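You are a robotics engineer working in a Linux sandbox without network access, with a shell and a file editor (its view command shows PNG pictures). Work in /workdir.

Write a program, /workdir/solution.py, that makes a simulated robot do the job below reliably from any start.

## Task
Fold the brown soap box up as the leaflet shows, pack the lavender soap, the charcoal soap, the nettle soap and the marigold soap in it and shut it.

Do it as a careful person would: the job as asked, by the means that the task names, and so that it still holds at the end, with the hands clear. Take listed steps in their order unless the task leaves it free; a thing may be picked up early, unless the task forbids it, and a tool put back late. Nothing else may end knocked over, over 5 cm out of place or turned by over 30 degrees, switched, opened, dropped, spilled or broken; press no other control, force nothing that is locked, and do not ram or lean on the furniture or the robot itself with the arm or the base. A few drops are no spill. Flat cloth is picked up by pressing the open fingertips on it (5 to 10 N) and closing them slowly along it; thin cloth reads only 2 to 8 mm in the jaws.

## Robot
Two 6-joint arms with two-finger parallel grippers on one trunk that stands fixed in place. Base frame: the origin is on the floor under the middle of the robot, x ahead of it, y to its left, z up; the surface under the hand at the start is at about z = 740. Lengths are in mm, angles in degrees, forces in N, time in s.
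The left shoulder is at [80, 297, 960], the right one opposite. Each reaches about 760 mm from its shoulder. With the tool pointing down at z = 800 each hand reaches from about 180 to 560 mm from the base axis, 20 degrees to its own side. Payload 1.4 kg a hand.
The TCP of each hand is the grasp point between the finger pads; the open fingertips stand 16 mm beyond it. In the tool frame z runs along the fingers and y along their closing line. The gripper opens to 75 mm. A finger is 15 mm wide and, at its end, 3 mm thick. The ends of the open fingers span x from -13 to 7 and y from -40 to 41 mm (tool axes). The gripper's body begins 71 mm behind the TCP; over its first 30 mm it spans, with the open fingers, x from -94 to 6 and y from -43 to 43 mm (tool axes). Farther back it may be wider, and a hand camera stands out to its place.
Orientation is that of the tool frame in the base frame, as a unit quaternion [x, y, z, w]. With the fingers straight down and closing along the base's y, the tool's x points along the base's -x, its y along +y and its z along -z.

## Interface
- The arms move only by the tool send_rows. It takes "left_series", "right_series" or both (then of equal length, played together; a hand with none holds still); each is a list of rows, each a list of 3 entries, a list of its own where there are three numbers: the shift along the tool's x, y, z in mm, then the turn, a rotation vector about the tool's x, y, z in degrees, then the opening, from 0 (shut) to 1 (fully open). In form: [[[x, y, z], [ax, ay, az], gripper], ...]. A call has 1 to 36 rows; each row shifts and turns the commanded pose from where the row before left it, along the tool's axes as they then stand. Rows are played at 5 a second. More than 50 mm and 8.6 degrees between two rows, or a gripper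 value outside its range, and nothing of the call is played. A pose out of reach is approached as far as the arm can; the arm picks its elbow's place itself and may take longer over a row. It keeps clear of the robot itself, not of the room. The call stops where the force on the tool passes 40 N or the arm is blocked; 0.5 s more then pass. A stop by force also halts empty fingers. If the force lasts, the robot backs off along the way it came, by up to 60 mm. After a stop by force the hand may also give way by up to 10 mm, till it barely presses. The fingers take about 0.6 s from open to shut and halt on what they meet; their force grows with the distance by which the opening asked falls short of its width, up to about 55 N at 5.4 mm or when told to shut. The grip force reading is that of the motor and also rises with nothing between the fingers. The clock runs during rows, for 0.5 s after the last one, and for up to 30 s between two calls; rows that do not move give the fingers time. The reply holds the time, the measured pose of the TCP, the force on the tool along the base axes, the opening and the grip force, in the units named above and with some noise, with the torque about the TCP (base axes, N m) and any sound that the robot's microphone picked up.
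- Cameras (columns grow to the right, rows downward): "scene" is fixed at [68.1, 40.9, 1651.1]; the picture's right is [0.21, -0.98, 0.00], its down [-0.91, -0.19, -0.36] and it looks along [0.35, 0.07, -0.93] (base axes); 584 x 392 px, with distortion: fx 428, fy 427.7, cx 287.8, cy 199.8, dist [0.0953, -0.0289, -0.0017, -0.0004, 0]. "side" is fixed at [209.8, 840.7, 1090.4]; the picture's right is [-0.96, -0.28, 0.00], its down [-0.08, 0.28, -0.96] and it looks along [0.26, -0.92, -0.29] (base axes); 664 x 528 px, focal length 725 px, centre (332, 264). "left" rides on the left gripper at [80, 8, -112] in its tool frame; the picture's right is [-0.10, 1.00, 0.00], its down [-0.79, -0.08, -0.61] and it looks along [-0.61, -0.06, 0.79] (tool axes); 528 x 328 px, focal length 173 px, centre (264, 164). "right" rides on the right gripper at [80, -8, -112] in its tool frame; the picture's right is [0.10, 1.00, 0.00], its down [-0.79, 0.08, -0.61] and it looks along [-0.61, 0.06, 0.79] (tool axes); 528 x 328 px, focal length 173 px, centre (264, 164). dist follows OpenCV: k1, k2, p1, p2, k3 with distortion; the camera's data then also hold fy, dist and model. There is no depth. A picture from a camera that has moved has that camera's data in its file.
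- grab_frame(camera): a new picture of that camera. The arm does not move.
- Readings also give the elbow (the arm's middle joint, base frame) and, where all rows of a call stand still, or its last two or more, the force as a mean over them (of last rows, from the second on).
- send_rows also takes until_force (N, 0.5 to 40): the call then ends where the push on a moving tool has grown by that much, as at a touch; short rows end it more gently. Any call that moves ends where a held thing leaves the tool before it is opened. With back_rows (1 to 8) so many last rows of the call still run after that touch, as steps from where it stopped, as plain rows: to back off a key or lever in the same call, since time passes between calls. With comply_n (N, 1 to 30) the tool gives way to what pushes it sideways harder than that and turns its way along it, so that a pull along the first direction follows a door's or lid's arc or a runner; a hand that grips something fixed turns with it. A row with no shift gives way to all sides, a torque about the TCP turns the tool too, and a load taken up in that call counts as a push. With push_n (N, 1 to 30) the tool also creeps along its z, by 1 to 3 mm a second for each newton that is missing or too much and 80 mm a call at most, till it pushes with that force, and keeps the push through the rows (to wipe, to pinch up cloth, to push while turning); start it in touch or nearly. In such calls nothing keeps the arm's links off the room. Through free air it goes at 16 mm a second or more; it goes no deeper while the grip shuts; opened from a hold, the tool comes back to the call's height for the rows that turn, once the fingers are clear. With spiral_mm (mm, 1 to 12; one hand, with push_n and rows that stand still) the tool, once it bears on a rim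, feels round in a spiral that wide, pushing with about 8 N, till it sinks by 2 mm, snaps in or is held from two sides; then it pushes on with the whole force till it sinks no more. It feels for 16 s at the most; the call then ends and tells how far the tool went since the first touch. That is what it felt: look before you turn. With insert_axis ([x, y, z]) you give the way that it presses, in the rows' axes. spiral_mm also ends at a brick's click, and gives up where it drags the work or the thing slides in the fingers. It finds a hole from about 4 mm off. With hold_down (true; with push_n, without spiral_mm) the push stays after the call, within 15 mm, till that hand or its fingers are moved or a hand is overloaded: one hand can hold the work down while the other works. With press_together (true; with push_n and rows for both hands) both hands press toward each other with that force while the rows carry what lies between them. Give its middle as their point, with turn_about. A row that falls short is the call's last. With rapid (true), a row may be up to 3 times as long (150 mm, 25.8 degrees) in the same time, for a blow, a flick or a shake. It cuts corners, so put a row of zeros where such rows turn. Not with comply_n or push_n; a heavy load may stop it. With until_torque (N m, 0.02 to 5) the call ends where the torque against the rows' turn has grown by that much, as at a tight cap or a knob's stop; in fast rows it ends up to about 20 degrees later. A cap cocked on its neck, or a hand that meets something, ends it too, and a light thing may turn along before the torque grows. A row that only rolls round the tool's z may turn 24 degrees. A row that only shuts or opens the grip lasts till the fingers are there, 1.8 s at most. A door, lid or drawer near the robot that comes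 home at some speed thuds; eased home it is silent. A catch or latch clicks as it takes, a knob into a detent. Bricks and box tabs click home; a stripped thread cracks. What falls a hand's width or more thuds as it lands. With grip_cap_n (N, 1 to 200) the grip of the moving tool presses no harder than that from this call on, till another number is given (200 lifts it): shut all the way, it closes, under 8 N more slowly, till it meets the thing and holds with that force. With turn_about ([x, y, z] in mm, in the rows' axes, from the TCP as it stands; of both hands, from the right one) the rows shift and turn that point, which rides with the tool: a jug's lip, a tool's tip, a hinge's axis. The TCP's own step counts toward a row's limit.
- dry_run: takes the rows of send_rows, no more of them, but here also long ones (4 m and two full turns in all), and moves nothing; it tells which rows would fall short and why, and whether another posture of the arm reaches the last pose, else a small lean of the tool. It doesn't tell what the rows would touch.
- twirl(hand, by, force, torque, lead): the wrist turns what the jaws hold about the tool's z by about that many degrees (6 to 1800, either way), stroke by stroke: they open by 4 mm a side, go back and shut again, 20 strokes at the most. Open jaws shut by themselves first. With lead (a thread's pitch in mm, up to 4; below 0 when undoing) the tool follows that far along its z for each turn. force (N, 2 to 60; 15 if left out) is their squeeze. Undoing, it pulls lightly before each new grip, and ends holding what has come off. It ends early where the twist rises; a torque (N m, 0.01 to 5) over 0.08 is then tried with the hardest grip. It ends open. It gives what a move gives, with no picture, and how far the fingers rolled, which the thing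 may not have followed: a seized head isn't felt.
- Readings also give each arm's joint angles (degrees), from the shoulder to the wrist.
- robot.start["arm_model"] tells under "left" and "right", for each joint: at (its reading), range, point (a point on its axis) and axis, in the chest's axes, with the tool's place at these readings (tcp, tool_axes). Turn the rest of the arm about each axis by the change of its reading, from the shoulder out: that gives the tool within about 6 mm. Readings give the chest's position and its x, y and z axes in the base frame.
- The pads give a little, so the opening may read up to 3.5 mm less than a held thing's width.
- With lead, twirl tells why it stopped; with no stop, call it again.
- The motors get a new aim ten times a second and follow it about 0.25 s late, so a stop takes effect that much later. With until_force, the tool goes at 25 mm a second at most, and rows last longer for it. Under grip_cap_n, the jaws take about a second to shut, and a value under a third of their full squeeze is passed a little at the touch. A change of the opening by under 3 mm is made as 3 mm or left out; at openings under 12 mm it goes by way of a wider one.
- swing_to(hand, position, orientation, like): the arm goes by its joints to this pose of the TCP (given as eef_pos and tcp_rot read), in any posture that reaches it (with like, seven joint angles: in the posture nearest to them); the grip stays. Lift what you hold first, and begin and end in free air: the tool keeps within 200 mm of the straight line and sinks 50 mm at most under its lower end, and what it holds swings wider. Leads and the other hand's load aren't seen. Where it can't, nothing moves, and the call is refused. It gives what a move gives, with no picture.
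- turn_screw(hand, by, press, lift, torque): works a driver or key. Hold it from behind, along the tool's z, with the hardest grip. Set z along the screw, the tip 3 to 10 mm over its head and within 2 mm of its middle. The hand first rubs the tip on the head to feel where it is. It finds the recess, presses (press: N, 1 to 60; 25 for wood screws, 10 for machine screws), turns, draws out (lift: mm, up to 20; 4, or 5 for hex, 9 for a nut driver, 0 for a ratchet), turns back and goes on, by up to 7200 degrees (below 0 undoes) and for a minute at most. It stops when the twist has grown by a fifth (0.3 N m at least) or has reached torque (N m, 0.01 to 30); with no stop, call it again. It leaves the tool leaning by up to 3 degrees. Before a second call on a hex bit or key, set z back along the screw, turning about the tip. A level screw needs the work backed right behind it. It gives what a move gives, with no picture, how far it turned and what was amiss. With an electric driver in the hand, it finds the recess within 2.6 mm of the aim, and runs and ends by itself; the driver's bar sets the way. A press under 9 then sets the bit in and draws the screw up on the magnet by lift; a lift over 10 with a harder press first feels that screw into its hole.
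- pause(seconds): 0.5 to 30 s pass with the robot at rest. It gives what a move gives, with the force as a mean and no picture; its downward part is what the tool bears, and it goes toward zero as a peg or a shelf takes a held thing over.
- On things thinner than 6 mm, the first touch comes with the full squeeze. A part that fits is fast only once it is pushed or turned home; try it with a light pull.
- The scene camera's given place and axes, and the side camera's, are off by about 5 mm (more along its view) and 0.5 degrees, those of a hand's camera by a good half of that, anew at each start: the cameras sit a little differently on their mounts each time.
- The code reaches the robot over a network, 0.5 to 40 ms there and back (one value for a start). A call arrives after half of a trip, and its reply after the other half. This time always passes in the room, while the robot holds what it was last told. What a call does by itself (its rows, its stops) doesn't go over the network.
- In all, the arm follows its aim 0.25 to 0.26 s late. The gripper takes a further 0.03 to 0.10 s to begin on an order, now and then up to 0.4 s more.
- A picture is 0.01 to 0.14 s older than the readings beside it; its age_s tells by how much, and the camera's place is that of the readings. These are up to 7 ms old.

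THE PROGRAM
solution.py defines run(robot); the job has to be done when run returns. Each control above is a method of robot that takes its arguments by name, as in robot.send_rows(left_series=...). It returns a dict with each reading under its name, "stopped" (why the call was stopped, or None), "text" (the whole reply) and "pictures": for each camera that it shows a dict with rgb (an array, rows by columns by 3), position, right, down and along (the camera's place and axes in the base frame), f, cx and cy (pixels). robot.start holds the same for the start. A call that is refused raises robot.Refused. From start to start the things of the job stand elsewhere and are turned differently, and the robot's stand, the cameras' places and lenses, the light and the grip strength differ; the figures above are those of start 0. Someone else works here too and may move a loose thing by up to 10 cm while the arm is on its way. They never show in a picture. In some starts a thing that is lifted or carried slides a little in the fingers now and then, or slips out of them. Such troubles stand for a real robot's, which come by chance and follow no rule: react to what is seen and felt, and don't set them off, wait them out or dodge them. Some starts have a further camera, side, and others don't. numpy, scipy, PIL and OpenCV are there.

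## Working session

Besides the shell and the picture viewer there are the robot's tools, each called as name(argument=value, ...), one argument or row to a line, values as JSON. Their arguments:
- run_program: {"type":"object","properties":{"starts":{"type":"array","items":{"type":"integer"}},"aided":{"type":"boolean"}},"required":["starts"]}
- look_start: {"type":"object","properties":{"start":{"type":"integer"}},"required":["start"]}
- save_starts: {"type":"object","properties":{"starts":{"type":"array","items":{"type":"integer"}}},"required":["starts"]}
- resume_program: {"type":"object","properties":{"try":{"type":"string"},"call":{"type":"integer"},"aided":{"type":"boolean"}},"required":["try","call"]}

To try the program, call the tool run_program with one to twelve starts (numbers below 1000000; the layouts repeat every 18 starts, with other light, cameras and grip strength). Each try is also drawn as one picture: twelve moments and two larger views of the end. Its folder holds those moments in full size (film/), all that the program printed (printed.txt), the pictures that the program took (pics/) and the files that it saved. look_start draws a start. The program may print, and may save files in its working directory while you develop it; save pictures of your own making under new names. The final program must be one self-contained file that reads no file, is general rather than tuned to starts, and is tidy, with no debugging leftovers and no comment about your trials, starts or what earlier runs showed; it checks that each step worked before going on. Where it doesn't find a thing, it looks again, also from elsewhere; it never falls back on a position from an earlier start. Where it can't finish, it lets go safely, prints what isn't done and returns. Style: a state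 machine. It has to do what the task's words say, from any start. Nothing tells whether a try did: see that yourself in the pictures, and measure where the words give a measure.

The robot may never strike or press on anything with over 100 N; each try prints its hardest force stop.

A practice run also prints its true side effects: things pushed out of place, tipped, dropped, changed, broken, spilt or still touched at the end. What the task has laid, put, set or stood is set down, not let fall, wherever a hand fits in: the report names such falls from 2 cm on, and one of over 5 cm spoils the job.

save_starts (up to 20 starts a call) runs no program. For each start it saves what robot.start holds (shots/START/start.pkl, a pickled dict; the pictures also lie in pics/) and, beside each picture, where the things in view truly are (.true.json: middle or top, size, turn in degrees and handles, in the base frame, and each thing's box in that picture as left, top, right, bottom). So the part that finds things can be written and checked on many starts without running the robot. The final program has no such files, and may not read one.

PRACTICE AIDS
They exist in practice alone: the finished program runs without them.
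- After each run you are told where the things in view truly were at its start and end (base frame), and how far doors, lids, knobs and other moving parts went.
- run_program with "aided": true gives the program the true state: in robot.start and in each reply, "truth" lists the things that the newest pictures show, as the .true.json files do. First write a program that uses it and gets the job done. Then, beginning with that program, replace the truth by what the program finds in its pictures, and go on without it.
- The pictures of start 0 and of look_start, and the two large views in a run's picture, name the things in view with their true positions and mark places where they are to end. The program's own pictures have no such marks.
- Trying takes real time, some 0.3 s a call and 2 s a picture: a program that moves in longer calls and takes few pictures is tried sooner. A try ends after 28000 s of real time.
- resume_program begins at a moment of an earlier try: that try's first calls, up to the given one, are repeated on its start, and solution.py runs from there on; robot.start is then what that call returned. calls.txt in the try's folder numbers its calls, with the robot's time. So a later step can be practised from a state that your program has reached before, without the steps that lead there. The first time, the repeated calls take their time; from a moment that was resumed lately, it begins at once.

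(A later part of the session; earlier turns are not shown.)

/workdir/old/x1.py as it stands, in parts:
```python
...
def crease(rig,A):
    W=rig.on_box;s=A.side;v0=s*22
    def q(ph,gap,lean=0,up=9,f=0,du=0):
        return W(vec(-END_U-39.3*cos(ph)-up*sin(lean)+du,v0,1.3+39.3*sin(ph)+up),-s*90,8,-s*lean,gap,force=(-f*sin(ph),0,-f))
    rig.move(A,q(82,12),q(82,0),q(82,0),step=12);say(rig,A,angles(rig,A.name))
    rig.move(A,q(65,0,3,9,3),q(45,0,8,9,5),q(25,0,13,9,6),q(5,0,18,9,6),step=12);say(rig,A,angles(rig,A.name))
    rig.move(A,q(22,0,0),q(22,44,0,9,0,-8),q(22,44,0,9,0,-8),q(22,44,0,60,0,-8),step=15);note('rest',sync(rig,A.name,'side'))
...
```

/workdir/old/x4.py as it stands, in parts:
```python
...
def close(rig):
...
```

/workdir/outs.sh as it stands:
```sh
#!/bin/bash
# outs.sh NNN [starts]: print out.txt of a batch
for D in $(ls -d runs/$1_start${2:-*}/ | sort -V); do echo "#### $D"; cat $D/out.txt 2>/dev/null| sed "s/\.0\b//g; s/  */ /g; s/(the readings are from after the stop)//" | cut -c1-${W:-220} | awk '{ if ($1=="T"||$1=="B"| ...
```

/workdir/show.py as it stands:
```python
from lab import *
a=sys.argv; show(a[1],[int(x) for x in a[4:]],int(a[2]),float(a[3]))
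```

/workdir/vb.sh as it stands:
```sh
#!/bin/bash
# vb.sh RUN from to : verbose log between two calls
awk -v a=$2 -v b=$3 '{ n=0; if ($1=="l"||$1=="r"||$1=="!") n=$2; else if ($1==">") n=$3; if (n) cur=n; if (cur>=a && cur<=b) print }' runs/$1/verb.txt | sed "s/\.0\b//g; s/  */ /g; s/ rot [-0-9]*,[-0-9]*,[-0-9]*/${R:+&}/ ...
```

```bash
cd /workdir; f(){ echo "== $1 $2"; ./vb.sh 096_start$1 $(($2+6)) $(($2+$3)) | grep -vE "^ T|>" | sed 's/ w0//; s/ tip / → /' | tr '\n' '|' | cut -c1-1100; echo; }; f 74 841 18; f 79 827 17; f 89 684 19; f 77 750 17; f 87 665 15; f 87 729 17; f 84 627 15; f 84 661 18; f 76 696 15; f 72 636 16
```

```text
== 74 841
 r 847 -97,-22,64 → -99,-24,62 F 0,1,0 | l 847 28,22,70 → 28,22,68 F 1,-1,0 | r 848 -97,-22,64 → -97,-21,64 F 0,-1,-1 | l 848 28,22,70 → 28,22,68 F -3,2,-1 | r 849 -82,-22,64 1,0,0 → -79,-20,66 F 0,0,1 | r 850 -76,-22,62 2,0,0 → -75,-21,63 F 0,3,3 | l 851 28,22,61 -4,0,-6 → 22,22,64 F 6,-1,8 | r 852 -66,-22,56 3,0,0 → -71,-22,53 F -4,-1,0 | r 853 -56,-22,52 3,0,0 → -61,-23,48 F -5,0,-2 | r 854 -53,-22,52 3,0,0 → -57,-24,48 F -4,0,-2 | l 855 27,22,56 -4,0,-8 → 19,22,59 F 2,0,11 | r 855 -54,-22,46 4,0,-2 → -59,-24,38 F 0,2,-2 | l 856 26,22,54 -4,0,-9 → 17,22,56 F 3,0,12 | r 856 -54,-22,39 4,0,-2 → -56,-24,33 F -3,1,-1 | l 857 26,22,51 -4,0,-10 → 18,23,55 F -2,3,14 | r 857 -54,-22,35 4,0,-2 → -55,-25,32 F -5,0,9 | l 858 25,22,50 -4,0,-12 → 18,23,55 F 3,-1,16 | l 859 25,22,50 -4,0,-14 → 18,23,53 F 3,0,15 |

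== 79 827
 r 833 -67,-22,95 1,0,0 → -65,-21,95 F 2,3,1 | r 834 -76,-22,93 2,0,0 → -69,-24,93 F 1,1,0 | l 835 33,22,70 -4,0,-6 → 28,23,73 F 6,0,8 | r 836 -66,-22,87 2,0,0 → -70,-24,87 F -1,-1,0 | r 837 -56,-22,83 3,0,0 → -63,-25,78 F -5,0,3 | r 838 -53,-22,79 3,0,0 → -57,-25,74 F -3,1,3 | l 839 27,22,56 -4,0,-8 → 23,23,60 F 1,1,9 | r 839 -54,-22,46 4,0,-2 → -56,-28,43 F -4,-2,1 | l 840 26,22,54 -4,0,-9 → 22,23,57 F 5,0,12 | r 840 -54,-22,39 4,0,-2 → -52,-27,38 F -4,-4,2 | l 841 26,22,51 -4,0,-10 → 22,23,54 F 1,1,12 | r 841 -54,-22,35 4,0,-2 → -51,-27,36 F -4,-1,4 | l 842 25,22,50 -4,0,-12 → 21,23,53 F 3,0,14 | l 843 25,22,50 -4,0,-14 → 21,23,52 F 4,1,16 | l 844 25,22,50 -4,0,-16 → 20,24,51 F 5,1,17 |

== 89 684
 l 690 33,22,79 → 35,21,78 F 0,1,1 | r 691 -76,-22,86 → -76,-23,85 F -1,1,-1 | l 691 33,22,79 → 33,22,79 F 2,-1,-1 | r 692 -61,-22,86 1,0,0 → -61,-22,87 F -5,-4,0 | r 693 -76,-22,84 2,0,0 → -65,-21,89 F 3,3,-2 | l 694 33,22,70 -4,0,-6 → 27,23,73 F 2,1,7 | r 695 -66,-22,78 2,0,0 → -68,-22,79 F -1,-1,2 | r 696 -56,-22,74 3,0,0 → -62,-22,71 F -5,0,-1 | r 697 -53,-22,70 3,0,0 → -56,-23,66 F -5,-1,-1 | l 698 27,22,56 -4,0,-8 → 23,22,63 F 2,0,11 | r 698 -54,-22,46 4,0,-2 → -57,-26,42 F -3,-5,0 | l 699 26,22,54 -4,0,-9 → 23,22,62 F 4,0,13 | r 699 -54,-22,39 4,0,-2 → -54,-26,38 F -3,-1,2 | l 700 26,22,51 -4,0,-10 → 19,23,55 F -2,3,12 | r 700 -54,-22,35 4,0,-2 → -52,-25,35 F -2,-2,2 | l 701 25,22,50 -4,0,-12 → 20,23,54 F 5,0,14 | l 702 25,22,50 -4,0,-14 → 19,23,53 F 3,3,16 | l 703 25,22,50 -4,0,-16 → 19,23,53 F 4,1,16 |

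== 77 750
 r 756 -74,-22,67 1,0,0 → -73,-22,68 F 0,1,3 | r 757 -76,-22,65 2,0,0 → -75,-21,67 F -3,-5,2 | l 758 29,22,62 -4,0,-6 → 23,22,66 F 5,0,7 | r 759 -66,-22,59 3,0,0 → -69,-22,57 F -1,0,3 | r 760 -56,-22,55 3,0,0 → -61,-22,53 F -5,0,0 | r 761 -53,-22,52 3,0,0 → -55,-22,51 F -5,0,-1 | l 762 27,22,56 -4,0,-8 → 21,23,61 F 8,-1,10 | r 762 -54,-22,46 4,0,-2 → -57,-23,42 F -2,0,0 | l 763 26,22,54 -4,0,-9 → 20,23,58 F 4,1,13 | r 763 -54,-22,39 4,0,-2 → -56,-23,36 F -3,1,1 | l 764 26,22,51 -4,0,-10 → 17,23,53 F 3,1,12 | r 764 -54,-22,35 4,0,-2 → -54,-22,34 F -3,0,2 | l 765 25,22,50 -4,0,-12 → 17,24,53 F 3,3,15 | l 766 25,22,50 -4,0,-14 → 17,24,52 F 5,0,16 | l 767 25,22,50 -4,0,-16 → 17,24,52 F 3,2,18 |

== 87 665
 l 671 28,22,70 → 27,22,68 F -2,2,0 | l 672 28,22,70 → 28,21,69 F -2,2,-2 | r 673 -77,-22,62 1,0,0 → -76,-23,62 F -1,-2,4 | r 674 -76,-22,60 2,0,0 → -75,-23,61 F 0,0,4 | l 675 28,22,61 -4,0,-6 → 22,23,65 F 2,2,10 | r 676 -66,-22,54 2,0,0 → -70,-24,51 F -3,1,0 | r 677 -56,-22,52 3,0,0 → -67,-25,49 F -10,-2,6 | r 678 -53,-22,52 3,0,0 → -61,-25,49 F -14,-6,9 | l 679 27,22,56 -4,0,-8 → 25,24,63 F 5,1,14 | r 679 -54,-22,46 4,0,-2 → -63,-25,48 F -11,-8,9 | l 680 26,22,54 -4,0,-9 → 25,24,62 F 6,2,17 | r 680 -54,-22,39 4,0,-2 → -63,-25,48 F -12,-7,18 |

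== 87 729
 l 735 30,22,74 → 29,22,73 F -5,2,2 | r 736 -70,-22,71 1,0,0 → -68,-23,73 F 3,3,0 | r 737 -76,-22,69 2,0,0 → -70,-21,72 F -3,-4,0 | l 738 30,22,65 -4,0,-6 → 22,22,66 F 4,0,8 | r 739 -66,-22,63 3,0,0 → -73,-23,58 F -6,-1,0 | r 740 -56,-22,59 3,0,0 → -64,-24,51 F -5,-1,-4 | r 741 -53,-22,55 3,0,0 → -59,-24,50 F -7,-2,-3 | l 742 27,22,56 -4,0,-8 → 19,22,61 F 2,0,12 | r 742 -54,-22,46 4,0,-2 → -60,-25,41 F -2,-1,1 | l 743 26,22,54 -4,0,-9 → 18,22,58 F 4,-3,9 | r 743 -54,-22,39 4,0,-2 → -57,-24,37 F -3,0,2 | l 744 26,22,51 -4,0,-10 → 15,23,54 F 4,1,14 | r 744 -54,-22,35 4,0,-2 → -56,-24,36 F -4,-2,4 | l 745 25,22,50 -4,0,-12 → 15,23,53 F 3,1,17 | l 746 25,22,50 -4,0,-14 → 15,24,52 F 4,0,15 |

== 84 627
 r 633 27,-22,66 → 27,-21,65 F 1,1,0 | r 634 27,-22,66 → 26,-22,66 F -1,0,-1 | l 635 -84,22,53 1,0,0 → -81,23,54 F -1,3,1 | l 636 -76,22,52 2,0,0 → -75,22,53 F 0,2,2 | r 637 27,-22,57 -4,0,-6 → 18,-23,60 F 5,1,8 | l 638 -66,22,52 2,0,0 → -77,24,47 F -6,2,2 | l 639 -56,22,52 3,0,0 → -67,27,46 F -12,4,5 | l 640 -53,22,52 3,0,0 → -67,27,46 F -11,2,4 | r 641 27,-22,56 -4,0,-8 → 23,-23,59 F 3,-1,11 | l 641 -54,22,46 4,0,-2 → -67,27,45 F -7,2,12 | r 642 26,-22,54 -4,0,-9 → 23,-24,58 F 3,-2,13 | l 642 -54,22,39 4,0,-2 → -67,27,45 F -12,5,19 |

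== 84 661
 l 667 -64,22,83 1,0,0 → -64,22,83 F -4,3,2 | l 668 -76,22,81 1,0,0 → -67,22,83 F 2,-3,-1 | r 669 32,-22,68 -4,0,-6 → 24,-22,70 F 6,2,8 | l 670 -66,22,75 2,0,0 → -72,23,74 F -3,0,2 | l 671 -56,22,71 3,0,0 → -63,24,65 F -6,2,-2 | l 672 -53,22,67 3,0,0 → -59,25,63 F -8,3,-3 | r 673 27,-22,56 -4,0,-8 → 20,-21,61 F 3,-1,10 | l 673 -54,22,46 4,0,-2 → -59,26,42 F -1,-1,1 | r 674 26,-22,54 -4,0,-9 → 19,-22,59 F 3,0,13 | l 674 -54,22,39 4,0,-2 → -55,26,38 F -2,0,1 | r 675 26,-22,51 -4,0,-10 → 17,-22,54 F 3,0,10 | l 675 -54,22,35 4,0,-2 → -54,25,36 F -6,1,4 | r 676 25,-22,50 -4,0,-12 → 16,-23,53 F 4,-1,14 | r 677 25,-22,50 -4,0,-14 → 16,-23,53 F 4,-1,17 | r 678 25,-22,50 -4,0,-16 → 16,-23,53 F 1,-4,15 | r 679 25,-22,50 -4,0,-18 → 17,-23,52 F 3,-1,16 |

== 76 696
 r 702 -89,-22,59 → -89,-23,57 F -1,-1,0 | l 702 28,22,70 → 27,22,68 F 3,-1,-2 | r 703 -89,-22,59 → -88,-23,58 F 0,0,-1 | l 703 28,22,70 → 28,23,68 F -5,2,0 | r 704 -74,-22,59 1,0,0 → -74,-22,62 F 0,0,1 | r 705 -76,-22,57 2,0,0 → -73,-21,60 F 0,0,1 | l 706 28,22,61 -4,0,-6 → 23,23,64 F 2,2,9 | r 707 -66,-22,52 2,0,0 → -67,-22,51 F -4,-2,1 | r 708 -56,-22,52 3,0,0 → -65,-22,50 F -7,-1,1 | r 709 -53,-22,52 3,0,0 → -58,-24,49 F -8,3,4 | l 710 27,22,56 -4,0,-8 → 28,23,64 F 4,0,12 | r 710 -54,-22,46 3,0,-2 → -59,-24,49 F -6,-2,10 | l 711 26,22,54 -4,0,-9 → 28,23,63 F 1,2,15 | r 711 -54,-22,39 3,0,-2 → -59,-24,48 F -10,-5,16 |

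== 72 636
 l 642 -81,22,98 → -80,23,97 F -1,0,-1 | r 642 33,-22,79 → 32,-23,78 F 1,1,-1 | l 643 -81,22,98 → -81,22,97 F -1,3,-1 | r 643 33,-22,79 → 32,-23,77 F 0,0,1 | l 644 -66,22,98 1,0,0 → -67,20,100 F -1,-2,1 | l 645 -76,22,96 2,0,0 → -70,21,98 F 1,-2,-1 | r 646 33,-22,70 -4,0,-6 → 6,-31,51 F -1,-1,4 | l 647 -66,22,90 2,0,0 → -60,20,96 F -2,1,1 | l 648 -56,22,86 3,0,0 → -53,22,87 F -5,3,2 | l 649 -53,22,82 3,0,0 → -52,21,82 F -3,2,0 | r 650 27,-22,56 -4,0,-8 → 5,-31,46 F 3,2,9 | l 650 -54,22,46 4,0,-2 → -40,19,55 F -2,2,3 | r 651 26,-22,54 -4,0,-9 → 5,-31,44 F 3,-1,10 | l 651 -54,22,39 4,0,-2 → -38,17,52 F -3,4,6 | r 652 26,-22,51 -4,0,-10 → 5,-32,43 F 3,1,13 | l 652 -54,22,35 4,0,-2 → -36,17,51 F -4,3,8 |
```

```bash
cd /workdir
./outs.sh 096 80 | cut -c1-260; ./vb.sh 096_start80 205 282
```

```text
#### runs/096_start80/

survey 431,-37,-0 edge 210 room [170. 711.] stations [360 395 362]
off [ 1. -0.5 -0.3]
 > carry_soap 45 nettle right (463,-240,69) ->(450,-245) (0, 0, 0)
 > carry_soap 65 marigold right (357,-230,-66) ->(355,-245) (0, 0, 0) T 431,-37,-0 
 > raise_side 88 left T 431,-37,-0 LS=88 LFE=-38 LBE=-38 
 > raise_side 127 right T 430,-37,-0 RS=86 RFE=-34 RBE=-34 
 > shift_box 165 360 T 361,-21,-0 
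 > fold_ear 178 left 1 T 360,-19,-0 LBE=95 
 > fold_ear 200 right 1 T 359,-20,-0 RBE=94 
 > tip_tray 224 T 360,-21,-0 B=7 
 > shift_box 244 348 T 347,-20,-0 
 > tip_tray 258 T 349,-20,-0 
 > raise_back 278
 ! 281 ['stopped in row 4 (right hand): the force on the tool passed its limit at 40 N ; ']
 l 281 10,0,3 0,0,-22 tip 13,-4,11 rot -1,-1,0 F -1,1,0 w0 
 r 281 186,-127,0 0,2,-2 tip 184,-132,5 rot 0,1,0 F 4,-1,-1 w0 
## TROUBLE 284 easing_back stopped in row 4 (right hand): the force on the tool passed 
 ! 291 ['right hand out of reach, : row 4 (row 4: joint 4 at its end (1 is at the shoulder); short by 10 mm and 0 degrees)'] T 350,-21,-0 
 > raise_back 299
 ! 302 ['stopped in row 4 (right hand): the force on the tool passed its limit at 40 N ; ']
 l 302 10,0,3 0,0,-22 tip 15,-5,11 rot -1,-1,0 F 0,0,-1 w0 
 r 302 186,-127,0 0,2,-2 tip 186,-132,6 rot 0,0,0 F 6,-1,-1 w0 
## TROUBLE 305 easing_back stopped in row 4 (right hand): the force on the tool passed 
 ! 312 ['right hand out of reach, : row 4 (row 4: joint 4 at its end (1 is at the shoulder); short by 16 mm and 0 degrees)'] T 350,-23,-0 
GAVE UP easing_back
 r 205 104,-101,16 tip 103,-103,14 F 0,0,0 w60 
 r 206 104,-101,16 tip 105,-101,13 F 3,0,0 w60 
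 r 207 104,-101,16 tip 103,-102,13 F 7,2,-2 w60 
 r 208 106,-91,16 tip 106,-93,16 F -4,-2,0 w2 
 r 210 53,-61,16 tip 51,-60,17 F 5,5,0 w2 
 r 211 86,-60,70 tip 85,-60,69 F -10,-5,0 w18 
 r 212 113,-91,70 tip 113,-91,72 F -8,-3,0 w44 
 r 213 113,-91,18 tip 113,-90,22 F -1,0,1 w44 
 r 214 45,-86,18 tip 54,-87,16 F 1,0,-1 w17.1 
 r 215 45,-90,18 tip 54,-92,16 F 0,-1,0 w4.4 
 r 217 87,-89,70 tip 85,-91,65 F -2,0,-2 w42.2 
 r 218 87,-124,130 tip 86,-124,127 F 0,0,-1 w42.2 
 l 218 0,73,130 tip -2,73,125 F 2,-1,-2 w0 
 T 359,-20,-0 RBE=94 
 > tip_tray 224
 l 225 104,8,75 tip 105,11,74 F 8,-5,-1 w0 
 r 225 6,-91,75 tip 5,-92,76 F -1,0,-1 w40 
 l 226 104,8,12 tip 107,11,13 F -7,4,2 w0 
 r 226 6,-91,18 tip 8,-90,22 F 1,0,4 w40 
 l 227 104,8,12 tip 104,7,12 F 0,0,1 w0 
 r 227 6,-91,18 tip 5,-92,17 F -1,-2,1 w40 
 l 228 104,8,3 0,0,-27 tip 102,9,4 F -1,0,17 w0 
 r 230 11,-91,32 1,0,4 tip 10,-93,32 F -5,-2,-1 w2.1 
 r 231 19,-91,44 2,0,4 tip 17,-93,47 F -9,-4,-2 w2.1 
 r 232 27,-91,52 2,0,3 tip 24,-93,55 F -9,-3,-2 w2.1 
 r 233 33,-91,57 3,0,3 tip 30,-93,59 F -4,-2,-2 w2.1 
 r 234 12,-91,34 tip 11,-92,33 F 7,3,-1 w2.1 
 l 235 104,8,16 tip 103,9,9 F 1,-1,-4 w0 
 r 236 6,-91,18 tip 5,-92,18 F 6,4,-2 w2 
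 r 238 6,-126,130 tip 6,-127,128 F 0,0,-3 w26 
 l 238 104,43,130 tip 102,44,124 F -1,0,-4 w0 
 T 360,-21,-0 B=7 
 > shift_box 244 348
 r 245 0,-91,71 tip -3,-93,73 F -5,-4,1 w40 
 r 246 0,-91,16 tip 0,-91,20 F -1,-1,2 w40 
 r 247 0,-91,16 tip -1,-93,15 F -3,-2,1 w40 
 r 249 0,-91,16 tip 2,-92,16 F 3,1,0 w2 
 r 250 0,-91,16 tip -1,-92,16 F -4,-4,1 w2 
 r 252 0,-126,130 tip -1,-127,127 F 0,1,-2 w26 
 T 347,-20,-0 
 > tip_tray 258
 l 259 104,8,75 tip 103,11,73 F -1,2,2 w0 
 r 259 6,-91,75 tip 5,-93,77 F 0,-1,0 w40 
 l 260 104,8,12 tip 105,9,13 F 2,1,2 w0 
 r 260 6,-91,18 tip 7,-91,21 F 0,0,2 w40 
 r 261 6,-91,18 tip 5,-92,17 F -5,-5,1 w40 
 l 262 104,8,3 0,0,-27 tip 104,11,5 F 0,0,17 w0 
 r 264 11,-91,32 1,0,4 tip 10,-92,31 F -4,-4,-4 w2 
 r 265 19,-91,44 2,0,4 tip 18,-92,45 F -8,-3,-3 w2 
 r 266 27,-91,52 2,0,3 tip 25,-93,55 F -10,-4,-2 w2 
 r 267 33,-91,57 3,0,3 tip 30,-93,59 F -12,-5,1 w2.1 
 r 268 12,-91,34 tip 10,-92,33 F 4,3,-1 w2 
 l 269 104,8,16 tip 102,11,10 F 8,-4,-3 w0 
 r 270 6,-91,18 tip 6,-91,18 F 6,5,-4 w2 
 r 272 7,-126,130 tip 5,-128,128 F 1,1,-2 w26 
 l 272 104,43,130 tip 102,44,124 F 0,-1,-2 w0 
 T 349,-20,-0 
 > raise_back 278
 l 279 10,0,75 tip 10,4,74 F 4,-5,-1 w0 
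 r 279 186,-146,65 tip 185,-148,67 F -1,0,0 w0 
 l 280 10,0,3 0,0,-22 tip 9,2,5 F 0,0,22 w0 
 r 280 186,-146,2 0,0,-2 tip 184,-149,1 F -2,-1,3 w0 
 ! 281 ['stopped in row 4 (right hand): the force on the tool passed its limit at 40 N (the readings are from after the stop); ']
 l 281 10,0,3 0,0,-22 tip 13,-4,11 F -1,1,0 w0 
 r 281 186,-127,0 0,2,-2 tip 184,-132,5 F 4,-1,-1 w0 
## TROUBLE 284 easing_back stopped in row 4 (right hand): the force on the tool passed 
```

```bash
cd /workdir; grep -h -A1 -E "> (tip_tray|raise_back)" runs/096_start*/out.txt runs/092_start*/out.txt runs/087_start*/out.txt | grep -vE "^--" | sed 's/  */ /g' | awk '{ if ($1==">") printf "\n%s", $2; else printf " %s %s %s", $2,$3,$4 }' | tr '\n' ';' | sed 's/tip_tray/\ntip/g' | awk '{printf "%s ", $0}' | cut -c1-3500
```

```text
; tip 333,61,1 B=8 ;raise_back 235 ['stopped in;raise_back 333,57,-1 B=35 LW=7; tip 320,-71,0 B=9 ;raise_back 416 ['the left; tip 319,-2,-0 B=7 ; tip 312,-1,-0 B=11 ;raise_back 312,0,-0 B=34 LW=8; tip 358,-12,1 B=7 ; tip 359,-12,1  ;raise_back 359,-12,1 B=34 RW=8; tip 322,15,-6 B=7 ;raise_back 419 ['the right; tip 360,-21,-0 B=7 ; tip 349,-20,-0  ;raise_back 281 ['stopped in;raise_back 302 ['stopped in; tip 325,-1,-2 B=10 ERR;raise_back 325,-2,-2 B=34 RW=9; tip 361,20,-1 B=7 ;raise_back 360,20,-0 B=34 LW=9; tip 360,29,-1 B=7 ;raise_back 360,29,-1 B=34 LW=9; tip 359,-24,1 B=7 ;raise_back 359,-24,1 B=34 RW=7; tip 360,-12,1 B=7 ;raise_back 360,-12,1 B=35 RW=8; tip 362,-23,-0 B=7 ; tip 363,-24,-0  ;raise_back 363,-24,-0 B=34 RW=9; tip 331,61,-0 B=8 ;raise_back 330,61,1 B=35 LW=7; tip 367,-1,1 B=7 ;raise_back 367,-1,1 B=34 RW=8; tip 322,-20,2 B=10 ;raise_back 320,-21,2 B=35 RW=7; tip 343,-15,4 B=6 ; tip 334,1,-2  ;raise_back 334,1,-2 B=34 LW=8; tip 356,-61,3 B=7 ; tip 345,-60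,1 B=11 ;raise_back 344,-61,1 B=35 RW=7; tip 320,10,-4 B=7 ;raise_back 320,10,-4 B=35 LW=6; tip 359,-21,-0 B=7 ; tip 348,-21,-0  ;raise_back 348,-21,-0 B=35 RW=8; tip 360,15,1 B=7 ; tip 351,12,-0  ;raise_back 350,13,-0 B=34 LW=8; tip 359,-51,1 B=7 ; tip 349,-51,0  ;raise_back 349,-51,0 B=34 RW=7; tip 361,19,-0 B=7 ; tip 350,20,-0  ;raise_back 349,21,-0 B=34 LW=8; tip 362,29,-0 B=7 ;raise_back 363,29,-0 B=34 LW=9; tip 321,-2,1 B=7 ; tip 309,-3,-0 B=12 ERR;raise_back 309,-4,-0 B=35 RW=8; tip 323,-1,-0 B=7 ; tip 326,-1,-0  ;raise_back 326,-1,-0 B=34 LW=7; tip 324,-3,-4 B=10 ;raise_back 324,-3,-3 B=34 RW=9; tip 359,20,1 B=7 ;raise_back 359,20,1 B=34 LW=8; tip 321,-21,4 B=7 ;raise_back 345 ['stopped in;raise_back 367 ['the left; tip 360,-12,0 B=7 ; tip 363,-11,-1 B=13 ;raise_back 225 ['stopped in;raise_back 364,-12,0 B=34 RW=8; tip 336,9,-5 B=5 tilt; tip 337,9,-5 tilt 6; tip 338,9,-5 tilt 7; tip 338,9,-5 tilt 8; tip 338,8,-5 tilt 8; tip 360,-20,1 B=7 ; tip 361,-20,1  ;raise_back 361,-20,1 B=34 RW=8; tip 358,-5,1 B=6 ; tip 361,-6,1 B=12 ;raise_back 358,-6,-1 B=33 RW=8; tip 364,28,-1 B=8 ;raise_back 364,28,-1 B=35 LW=9; tip 318,-1,1 B=7 ; tip 319,-1,1 B=11 ;raise_back 281 ['stopped in;raise_back 319,0,2 B=34 LW=9 
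```

```bash
cd /workdir; python3 show.py 096_start80 3 0.9 282 283 284; grep -H -B1 -A4 "> raise_back" runs/096_start7[24]/verb.txt runs/096_start79/verb.txt | cut -d/ -f3- | cut -c1-200 | head -0; for s in 72 74 79; do n=$(grep -m1 "> raise_back" runs/096_start$s/verb.txt | awk '{print $3}'); ./vb.sh 096_start$s $((n+2)) $((n+7)); done; grep -n -A14 "^PANELS\|^BLANK" src/d_box.py | head -70
```

```text
[(282, 'left'), (283, 'right'), (284, 'side')]
 r 233 10,0,3 0,0,-22 tip 8,-1,5 F 1,1,19 w0 
 l 233 186,146,2 0,0,-2 tip 185,147,2 F -1,0,3 w0 
 l 234 186,127,0 0,-2,-2 tip 189,136,3 F 8,6,2 w0 
 ! 235 ['stopped in row 8 (left hand): the force on the tool passed its limit at 40 N (the readings are from after the stop); ']
 l 235 186,102,0 0,-2,-2 tip 192,112,4 F 0,0,0 w0 
 r 235 10,0,3 0,0,-22 tip 11,6,10 F 0,0,0 w0 
## TROUBLE 238 easing_back stopped in row 8 (left hand): the force on the tool passed i
 T 333,57,-1 
 l 413 10,0,3 0,0,-22 tip 9,3,5 F 0,0,17 w0 
 r 413 186,-146,2 0,0,-2 tip 187,-150,3 F -3,0,3 w0 
 r 414 186,-127,0 0,2,-2 tip 191,-135,3 F 4,-5,3 w0 
 r 415 186,-102,0 0,2,-2 tip 193,-109,3 F 4,-5,4 w0 
 ! 416 ['the left forearm leant on something, up to 4 N']
 r 416 57,-92,111 -2,0,-1 tip 77,-102,104 F 9,-3,-2 w0 
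 r 417 169,-150,59 tip 174,-150,62 F 6,-1,-1 w0 
 r 418 169,-185,130 tip 171,-185,127 F 0,0,0 w0 
 l 418 10,35,130 tip 8,37,126 F 4,-6,-2 w0 
 T 320,-71,0 B=35 RW=4 
 r 416 10,0,3 0,0,-22 tip 8,-3,6 F 1,-1,22 w0 
 l 416 186,146,2 0,0,-2 tip 185,149,2 F 0,1,2 w0 
 l 417 186,127,0 0,-2,-2 tip 188,135,2 F -12,4,7 w0 
 l 418 186,102,0 0,-2,-2 tip 188,111,2 F -2,4,4 w0 
 ! 419 ['the right forearm leant on something, up to 4 N']
 l 419 57,92,111 -2,0,-1 tip 76,102,102 F 11,3,-2 w0 
 l 420 169,150,59 tip 170,150,59 F 5,0,-1 w0 
 l 421 166,185,130 tip 165,184,124 F 1,0,-1 w0 
 r 421 13,-35,130 tip 11,-36,128 F 1,1,-2 w0 
 T 322,15,-6 B=35 LW=6 
20:BLANK = mirrored(HALF_BLANK)
21-
22-
23-def rim(polygon, spacing=3.0):
24-    """Points along a clockwise outline, with its direction and outward normal there."""
25-    points, along = [], []
26-    for a, b in zip(polygon, np.roll(polygon, -1, 0)):
27-        length = np.linalg.norm(b - a)
28-        for t in np.arange(3, length - 2.99, spacing):
29-            points.append(a + (b - a) * t / length)
30-            along.append((b - a) / length)
31-    points, along = (np.pad(x, ((0, 0), (0, 1))) for x in (points, along))
32-    return points, along, np.cross(UP, along)
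33-
34-
--
58:PANELS = panels()
59-
60-
61-class Box:
62-    """Where the box lies and how far each panel is folded."""
63-
64-    def __init__(self, x, y, heading):
65-        self.x, self.y, self.heading = x, y, heading
66-        self.folds = dict.fromkeys(PANELS, 0.0)
67-        self.fixed = {"base"}  # the panels that cannot turn any more
68-
69-    @property
70-    def pose(self):
71-        return vec(self.x, self.y, self.heading)
72-
```

View /workdir/v/a.png

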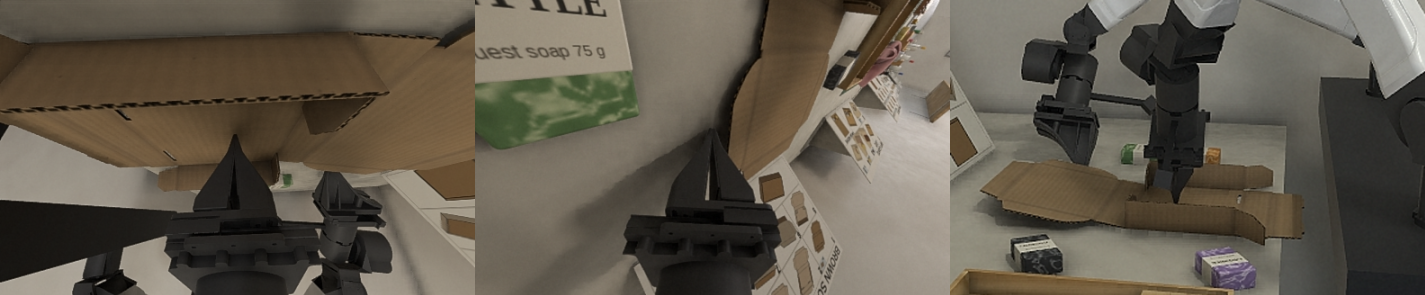

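```bash
cd /workdir; ./outs.sh 096 85 | tail -16 | cut -c1-200; ./vb.sh 096_start85 302 345;  for s in 74 89; do n=$(grep -m1 "> knead_front" runs/096_start$s/verb.txt | awk '{print $3}'); ./vb.sh 096_start$s $((n-4)) $((n+22)) | grep -vE "^ [lr] [0-9]+ 3," ; done
```

```text
 > fold_ear 163 left 1 T 358,31,-0 LBE=96 
 > fold_ear 185 right 1 T 358,29,-0 RBE=94 
 > tip_tray 207 T 360,29,-1 B=7 
 > raise_back 227 T 360,29,-1 B=34 LW=9 
 > shift_box 240 443 T 442,27,-0 
 > fold_ear 255 left -1 T 441,32,-1 LFE=83 
 > fold_ear 270 right -1 T 438,26,-2 RFE=82 
 > pry_front 285 T 446,28,-5 F=20 
 > knead_front 302 T 445,30,-6 F=49 
 > knead_front 320 T 445,31,-6 
 > knead_front 339 T 444,32,-6 
 > knead_front 356 T 444,34,-6 
 > knead_front 374 T 443,35,-5 
 > knead_front 394 T 443,36,-5 
 > knead_front 412 T 442,37,-5 
GAVE UP raising_front
 > knead_front 302
 r 303 3,-33,75 tip 2,-35,76 F -5,-3,2 w0 
 r 304 3,-33,3 -5,0,-26 tip 2,-36,3 F 3,-1,16 w0 
 l 305 -166,28,72 tip -167,29,71 F -2,1,0 w75 
 l 306 -166,28,12 tip -163,26,12 F -4,3,3 w75 
 l 307 -166,28,12 tip -165,27,11 F -3,2,2 w75 
 l 308 -83,28,44 tip -89,28,40 F 5,-3,-1 w14.3 
 l 310 -114,28,11 -1,0,-8 tip -81,26,37 F -2,4,20 w2.5 
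 l 311 -76,28,45 6,0,-1 tip -73,30,41 F -4,0,-1 w2.4 
 l 312 -101,28,35 tip -83,27,41 F 4,-1,3 w2.4 
 l 313 -104,28,91 tip -105,28,85 F -2,2,-3 w40.4 
 l 314 -108,63,130 tip -107,61,127 F 1,-1,-1 w40.4 
 r 314 6,-68,130 tip 6,-68,125 F 1,1,-3 w0 
 T 445,30,-6 F=49 
 > knead_front 320
 r 321 3,-33,75 tip 1,-35,75 F -4,-2,1 w0 
 r 322 3,-33,3 -5,0,-26 tip 2,-36,3 F 1,-1,15 w0 
 l 323 -140,28,106 tip -141,27,106 F -6,4,-1 w75 
 l 324 -140,28,46 tip -139,25,47 F 0,-1,2 w75 
 l 325 -140,28,46 tip -143,29,44 F -4,3,0 w75 
 l 326 -140,28,46 tip -140,28,45 F 6,-4,-1 w75 
 l 327 -87,28,42 tip -91,28,39 F 2,-2,0 w13.6 
 l 329 -114,28,11 -1,0,-8 tip -82,26,37 F -4,5,21 w2.5 
 l 330 -76,28,45 6,0,-1 tip -72,30,42 F -1,0,0 w2.4 
 l 331 -101,28,35 tip -83,26,40 F 5,-2,4 w2.4 
 l 332 -104,28,91 tip -104,29,85 F -1,1,-2 w40.4 
 l 333 -108,63,130 tip -106,61,127 F 1,0,0 w40.4 
 r 333 6,-68,130 tip 5,-67,124 F 2,1,-3 w0 
 T 445,31,-6 
 > knead_front 339
 r 340 3,-33,75 tip 1,-34,76 F -3,-2,-1 w0 
 r 341 3,-33,3 -5,0,-26 tip 2,-36,3 F 2,-2,16 w0 
 l 342 -136,28,109 tip -136,28,108 F 4,-3,0 w75 
 l 343 -136,28,49 tip -135,27,49 F 0,0,2 w75 
 l 344 -88,28,42 tip -91,27,38 F 3,-2,0 w14.4 
 > knead_front 507
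 r 510 -159,-28,84 tip -159,-32,85 F -5,-3,-1 w74.9 
 r 511 -159,-28,24 tip -157,-31,27 F 0,1,2 w74.9 
 r 512 -159,-28,24 tip -158,-28,24 F 4,3,-1 w74.9 
 r 513 -87,-28,42 tip -92,-33,41 F 4,3,-2 w14 
 r 515 -114,-28,11 -1,0,-8 tip -116,-34,17 F -6,-1,11 w2.4 
 r 516 -106,-28,29 5,0,4 tip -97,-34,38 F -4,0,0 w2.4 
 r 517 -86,-28,43 6,0,0 tip -81,-35,44 F -7,1,-4 w2.4 
 r 518 -101,-28,35 tip -102,-34,35 F 5,5,-1 w2.4 
 r 519 -104,-28,91 tip -104,-31,88 F 0,0,-1 w40.2 
 r 520 -110,-63,130 tip -106,-65,130 F 2,1,-1 w40.2 
 l 520 8,68,130 tip 9,68,126 F 1,-1,-2 w0 
 T 408,-64,9 F=44 T=41 
 > shift_box 526 395
 r 527 0,-91,71 tip 3,-93,73 F -11,-2,0 w39.9 
 r 528 0,-91,16 tip 3,-93,19 F -3,0,2 w39.9 
 r 529 0,-91,16 tip -1,-92,15 F 0,0,0 w39.9 
 > knead_front 342
 r 345 -164,-28,76 tip -166,-28,76 F -4,-5,0 w74.9 
 r 346 -164,-28,16 tip -161,-26,18 F -2,-2,2 w74.9 
 r 347 -164,-28,16 tip -164,-28,15 F 0,0,1 w74.9 
 r 348 -85,-28,43 tip -89,-29,40 F 6,5,0 w14.4 
 r 350 -114,-28,11 -1,0,-8 tip -87,-27,38 F -3,-3,19 w2.3 
 r 351 -77,-28,45 6,0,-1 tip -73,-31,41 F -6,-1,-1 w2.3 
 r 352 -101,-28,35 tip -86,-28,40 F -2,-3,4 w2.3 
 r 353 -104,-28,91 tip -104,-27,85 F 0,-1,-3 w40.2 
 r 354 -109,-63,130 tip -108,-62,127 F 1,1,0 w40.2 
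 l 354 8,68,130 tip 6,67,126 F 0,-1,-3 w0 
 T 456,-21,8 F=47 T=9 RW=9 ERR LW-16 RW-13
 > shift_box 360 443
 r 361 0,-91,71 tip 1,-87,75 F -11,-4,0 w40.2 
 r 362 0,-91,16 tip 1,-88,22 F -1,1,0 w40.2 
 r 363 0,-91,16 tip -1,-91,14 F -13,-2,2 w40.2 
 r 364 0,-91,16 tip 1,-91,15 F -3,-1,0 w40.2 
```

```bash
cd /workdir; for r in 096 092 087; do for d in runs/${r}_start*; do echo -n "$(basename $d): "; grep -A1 -E "> (pry_front|knead_front|roll_front)" $d/out.txt | grep -vE "^--" | sed 's/  */ /g' | awk '{ if ($1==">") printf " |%s", substr($2,1,1); else if ($1=="T") { for(i=3;i<=NF;i++) if ($i ~ /^(F|T|I)=/) printf " %s",$i } }'; echo; done; done
```

```text
096_start72:  |p F=29 |k F=43 T=43 |r
096_start74:  |p |p F=31 |k F=44 T=41 |r
096_start76:  |p F=28 |k F=35 T=48 |k |r
096_start77:  |p F=27 T=6 |k F=44 T=39 |r
096_start79:  |p F=26 T=5 |k F=42 T=45 |r
096_start80: 
096_start82:  |p F=18 |k F=47 T=9 |k |k T=13 |r |r
096_start84:  |p F=24 T=8 |k F=45 T=39 |r
096_start85:  |p F=20 |k F=49 |k |k |k |k |k |k
096_start86:  |p |p |p |p F=22 |k F=46 T=36 |r
096_start87:  |p F=26 |k F=44 T=39 |r
096_start89:  |p |p F=22 |k F=47 T=9 |k T=42 |r
092_start54:  |p |p F=26 |k F=41 T=44 |r
092_start55:  |p |p F=27 T=9 |k F=43 T=43 |r
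092_start56:  |p |p |p |p |p
092_start57:  |p F=22 T=7 |k F=45 T=39 |r
092_start60:  |p F=26 |k F=43 T=42 |r
092_start61:  |p I=0 |p |p |p |p F=28 T=6 |k F=43 T=41 |r
092_start62:  |p |p F=28 |k F=48 |k T=8 |k |k T=36 |r
092_start63:  |p F=18 T=9 |k F=44 T=39 |r
092_start65:  |p F=20 T=8 |k F=43 T=40 |r
092_start66:  |p F=19 T=8 |k F=45 T=39 |r
092_start67:  |p F=27 |k F=44 T=40 |r
092_start70:  |p F=27 T=8 |k F=44 T=40 |r
087_start22:  |p |p F=27 T=8 |k F=43 T=43 |r
087_start28:  |p |p |p |p F=26 T=9 |k F=42 T=41 |r
087_start30:  |p |p F=27 T=10 |k F=43 T=43 |r
087_start38:  |p |p |p |p F=27 T=10 |k F=42 T=41 |r F=89 T=77 I=101
087_start41:  |p F=21 T=12 |k F=37 T=48 |r
087_start43: 
087_start44:  |p F=25 T=6 |k F=46 T=35 |r F=52 T=52 I=65 |r I=68 |r |r |r |r
087_start47:  |p |p F=21 |k F=44 T=39 |r |r |r |r T=45 |r |r
087_start49:  |p |p F=28 |k F=43 T=41 |r F=90 T=76 I=103
087_start52:  |p F=18 T=10 |k F=41 T=45 |r F=52 T=49 I=66 |r |r |r
```

```bash
cd /workdir; for s in 72 74 76 77 79 82 84 85 86 87 89; do for n in $(grep "> pry_front" runs/096_start$s/verb.txt | awk '{print $3}'); do echo -n "$s $n: "; ./vb.sh 096_start$s $((n+2)) $((n+12)) | awk '($1=="l"||$1=="r"){n++; for(i=1;i<=NF;i++) if($i=="tip"){ if (n==1||n==4||n==5||n==6||n==8) printf "%s F%s | ", $(i+1), $(i+3)} } $1=="T"{print}' | tr '\n' ' '; echo; done; done
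```

```text
72 313: 8,-41,1 F4,-1,15 | -166,19,4 F-2,2,6 | -156,22,4 F-10,1,4 | -129,31,52 F-12,4,3 | -93,17,66 F-7,4,2 |  T 398,60,-3 F=29 ERR FL-14 
74 473: 6,40,-1 F3,1,12 | -164,-22,2 F-4,-2,4 | -148,-31,3 F-13,-6,5 | -78,-8,55 F0,0,2 | -67,-16,64 F-2,-2,0 |  T 401,-66,4  
74 490: 8,41,0 F4,0,13 | -164,-23,2 F-2,0,6 | -149,-31,3 F-13,-4,2 | -127,-33,52 F-10,-4,5 | -88,-18,66 F-5,-2,1 |  T 408,-64,8 F=31  
76 334: 10,-40,1 F2,-2,17 | -165,17,2 F-2,2,3 | -153,20,2 F-11,2,1 | -129,26,50 F-10,3,2 | -94,17,69 F-7,4,0 |  T 397,4,-0 F=28 ERR RW-14 
77 329: 9,39,1 F4,0,14 | -164,-20,2 F-2,-2,4 | -153,-23,2 F-17,-5,6 | -129,-30,49 F-14,-8,3 | -91,-14,71 F-6,-3,2 |  T 443,-9,4 F=27 T=6  
79 471: 10,39,2 F3,2,16 | -164,-19,4 F-1,-1,6 | -154,-19,4 F-13,-6,7 | -130,-29,47 F-10,-4,3 | -95,-15,68 F-3,1,3 |  T 393,-7,-0 F=26 T=5  
82 307: 8,40,1 F4,0,15 | -165,-20,4 F-5,-5,8 | -157,-22,4 F-13,-2,6 | -132,-34,46 F-12,-6,3 | -111,-19,69 F-7,-2,5 |  T 400,-4,3 F=18  
84 317: 12,-38,2 F5,0,14 | -166,19,3 F0,0,7 | -152,23,3 F-8,-1,4 | -128,29,50 F-10,3,3 | -96,14,69 F-2,-3,2 |  T 399,21,-4 F=24 T=8 RBE=88  
85 285: 12,-40,3 F4,-1,15 | -165,19,3 F-3,0,8 | -154,23,4 F-14,4,7 | -131,31,47 F-9,3,4 | -106,18,69 F-10,4,4 |  T 446,28,-5 F=20  
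86 382: 10,39,0 F3,1,14 | -165,-21,2 F-1,-1,6 | -157,-24,3 F-14,-5,6 | -80,-9,51 F0,0,0 | -70,-14,63 F-3,-2,-2 |  T 398,-17,6 LBE=89 ERR LBE+17 
86 412: 10,39,0 F3,0,12 | -165,-22,2 F-3,-2,6 | -153,-27,3 F-10,3,4 | -75,-8,50 F0,3,-2 | -70,-13,62 F-7,-4,0 |  T 400,-20,7 FL=-16  
86 442: 7,37,0 F4,-1,12 | -164,-21,2 F-1,-1,6 | -144,-32,3 F-9,-1,3 | -82,-9,49 F-2,-1,0 | -69,-13,61 F-1,-2,0 |  T 405,-18,7  
86 474: 9,39,0 F3,0,13 | -166,-20,2 F2,2,4 | -142,-33,3 F-13,-5,2 | -122,-38,46 F-5,-2,2 | -100,-14,67 F-7,-1,2 |  T 407,-19,8 F=22  
87 304: 7,40,2 F4,1,16 | -167,-19,3 F-2,-2,6 | -156,-22,4 F-7,4,4 | -131,-32,49 F-10,-4,2 | -100,-17,69 F-9,-5,3 |  T 392,-11,5 F=26  
89 308: 11,40,3 F4,1,15 | -165,-19,3 F-1,-1,6 | -154,-21,3 F-15,-6,7 | -76,-14,50 F-7,-6,0 | -70,-13,62 F-3,-2,-1 |  T 448,-18,4 ERR LW-14 RW-13 
89 325: 11,39,3 F3,1,13 | -164,-18,3 F-3,-1,5 | -149,-23,3 F-5,4,3 | -128,-28,47 F-12,-4,2 | -102,-15,70 F-10,-4,3 |  T 457,-19,8 F=22 RW=-6  
```

```bash
cd /workdir; for d in runs/096_start* runs/092_start* runs/087_start* runs/081_start*; do r=$(basename $d); o=""; for n in $(grep "> pry_front" $d/verb.txt | awk '{print $3}'); do o="$o $(./vb.sh $r $((n+2)) $((n+12)) | awk '($1=="l"||$1=="r"){n++; for(i=1;i<=NF;i++) if($i=="tip"){ if (n==1) h=$(i+3); if (n==4) z=$(i+1); if (n==5) a=$(i+1); if(n==6) {split($(i+1),p,","); printf "%s%s[%s>%s]", $1, (p[1]<-105?"+":"-"), z, a} } }')"; done; echo "$r $(grep -m1 -B1 "> pry_front" $d/out.txt | head -1 | awk '{print $2}') $o"; done
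```

```text
096_start72 391,59,1  l+[-166,19,4>-156,22,4]
096_start74 393,-67,0  r-[-164,-22,2>-148,-31,3] r+[-164,-23,2>-149,-31,3]
096_start76 392,2,3  l+[-165,17,2>-153,20,2]
096_start77 436,-8,1  r+[-164,-20,2>-153,-23,2]
096_start79 386,-5,-3  r+[-164,-19,4>-154,-19,4]
096_start80  
096_start82 392,-2,-1  r+[-165,-20,4>-157,-22,4]
096_start84 393,20,-0  l+[-166,19,3>-152,23,3]
096_start85 438,26,-2  l+[-165,19,3>-154,23,4]
096_start86 392,-17,2  r-[-165,-21,2>-157,-24,3] r-[-165,-22,2>-153,-27,3] r-[-164,-21,2>-144,-32,3] r+[-166,-20,2>-142,-33,3]
096_start87 386,-8,2  r+[-167,-19,3>-156,-22,4]
096_start89 441,-16,-0  r-[-165,-19,3>-154,-21,3] r+[-164,-18,3>-149,-23,3]
092_start54 388,60,1  l-[-168,17,3>-152,22,3] l+[-167,17,2>-154,19,3]
092_start55 392,1,-1  r-[-162,-19,3>-154,-21,3] r+[-164,-22,3>-152,-25,3]
092_start56 392,-1,1  r-[-166,-22,2>-149,-27,2] r-[-164,-21,2>-152,-24,3] r-[-164,-23,2>-152,-26,3] r-[-166,-23,2>-150,-26,3] r-[-165,-22,2>-149,-27,3]
092_start57 389,1,1  l+[-165,19,3>-154,21,3]
092_start60 390,-57,3  r+[-167,-23,4>-155,-27,4]
092_start61 388,-1,-2  r-[-166,-19,3>-154,-19,4] r-[-166,-19,3>-153,-20,3] r-[-165,-18,3>-152,-21,4] r-[-166,-18,3>-152,-20,4] r+[-166,-18,4>-154,-19,4]
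092_start62 392,-18,-0  r-[-166,-19,2>-151,-24,3] r+[-166,-20,2>-153,-22,3]
092_start63 390,10,-1  l+[-163,18,4>-155,17,4]
092_start65 395,-46,1  r+[-163,-18,4>-150,-23,4]
092_start66 390,19,-0  l+[-165,22,3>-156,22,4]
092_start67 434,26,-0  l+[-166,21,2>-150,26,3]
092_start70 392,5,-0  l+[-168,23,2>-153,26,2]
087_start22 394,1,-0  l+[-156,23,3>-80,11,50] l+[-156,21,3>-129,29,49]
087_start28 396,1,-0  l+[-156,21,3>-79,13,50] l+[-152,24,3>-75,10,54] l+[-152,23,3>-75,9,56] l+[-156,20,3>-127,27,50]
087_start30 390,20,-4  l+[-156,19,3>-76,8,54] l+[-154,21,3>-128,27,49]
087_start38 391,3,-1  l+[-156,22,3>-81,11,50] l+[-154,22,3>-78,8,53] l+[-157,21,3>-79,13,49] l+[-153,23,3>-128,29,49]
087_start41 440,-9,1  r+[-153,-19,2>-116,-25,51]
087_start43  
087_start44 391,-19,-0  r+[-155,-21,5>-130,-29,50]
087_start47 390,1,-1   l+[-155,24,5>-130,33,49]
087_start49 438,22,-0  l+[-152,23,3>-76,9,51] l+[-148,26,3>-129,28,47]
087_start52 392,0,-1  r+[-158,-24,4>-131,-32,48]
081_start19 393,-2,1  r+[-159,-27,5>-71,-14,50] r+[-159,-28,3>-83,-18,50] r+[-159,-29,3>-117,-31,52]
081_start20  
081_start23 438,-6,0  r+[-157,-25,3>-115,-25,51]
081_start24 390,4,1  l+[-159,27,1>-119,30,51]
081_start25 388,-1,-1  r+[-156,-24,4>-124,-25,53]
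081_start26 390,-15,4  r+[-156,-24,5>-85,-17,52]
081_start29 393,-44,0  r+[-155,-24,3>-82,-14,54] r+[-133,-21,4>-91,-16,47]
081_start31 434,15,0  l+[-155,26,3>-93,22,48]
081_start33 388,-4,-3  r+[-155,-27,6>-132,-27,52]
081_start34  
```

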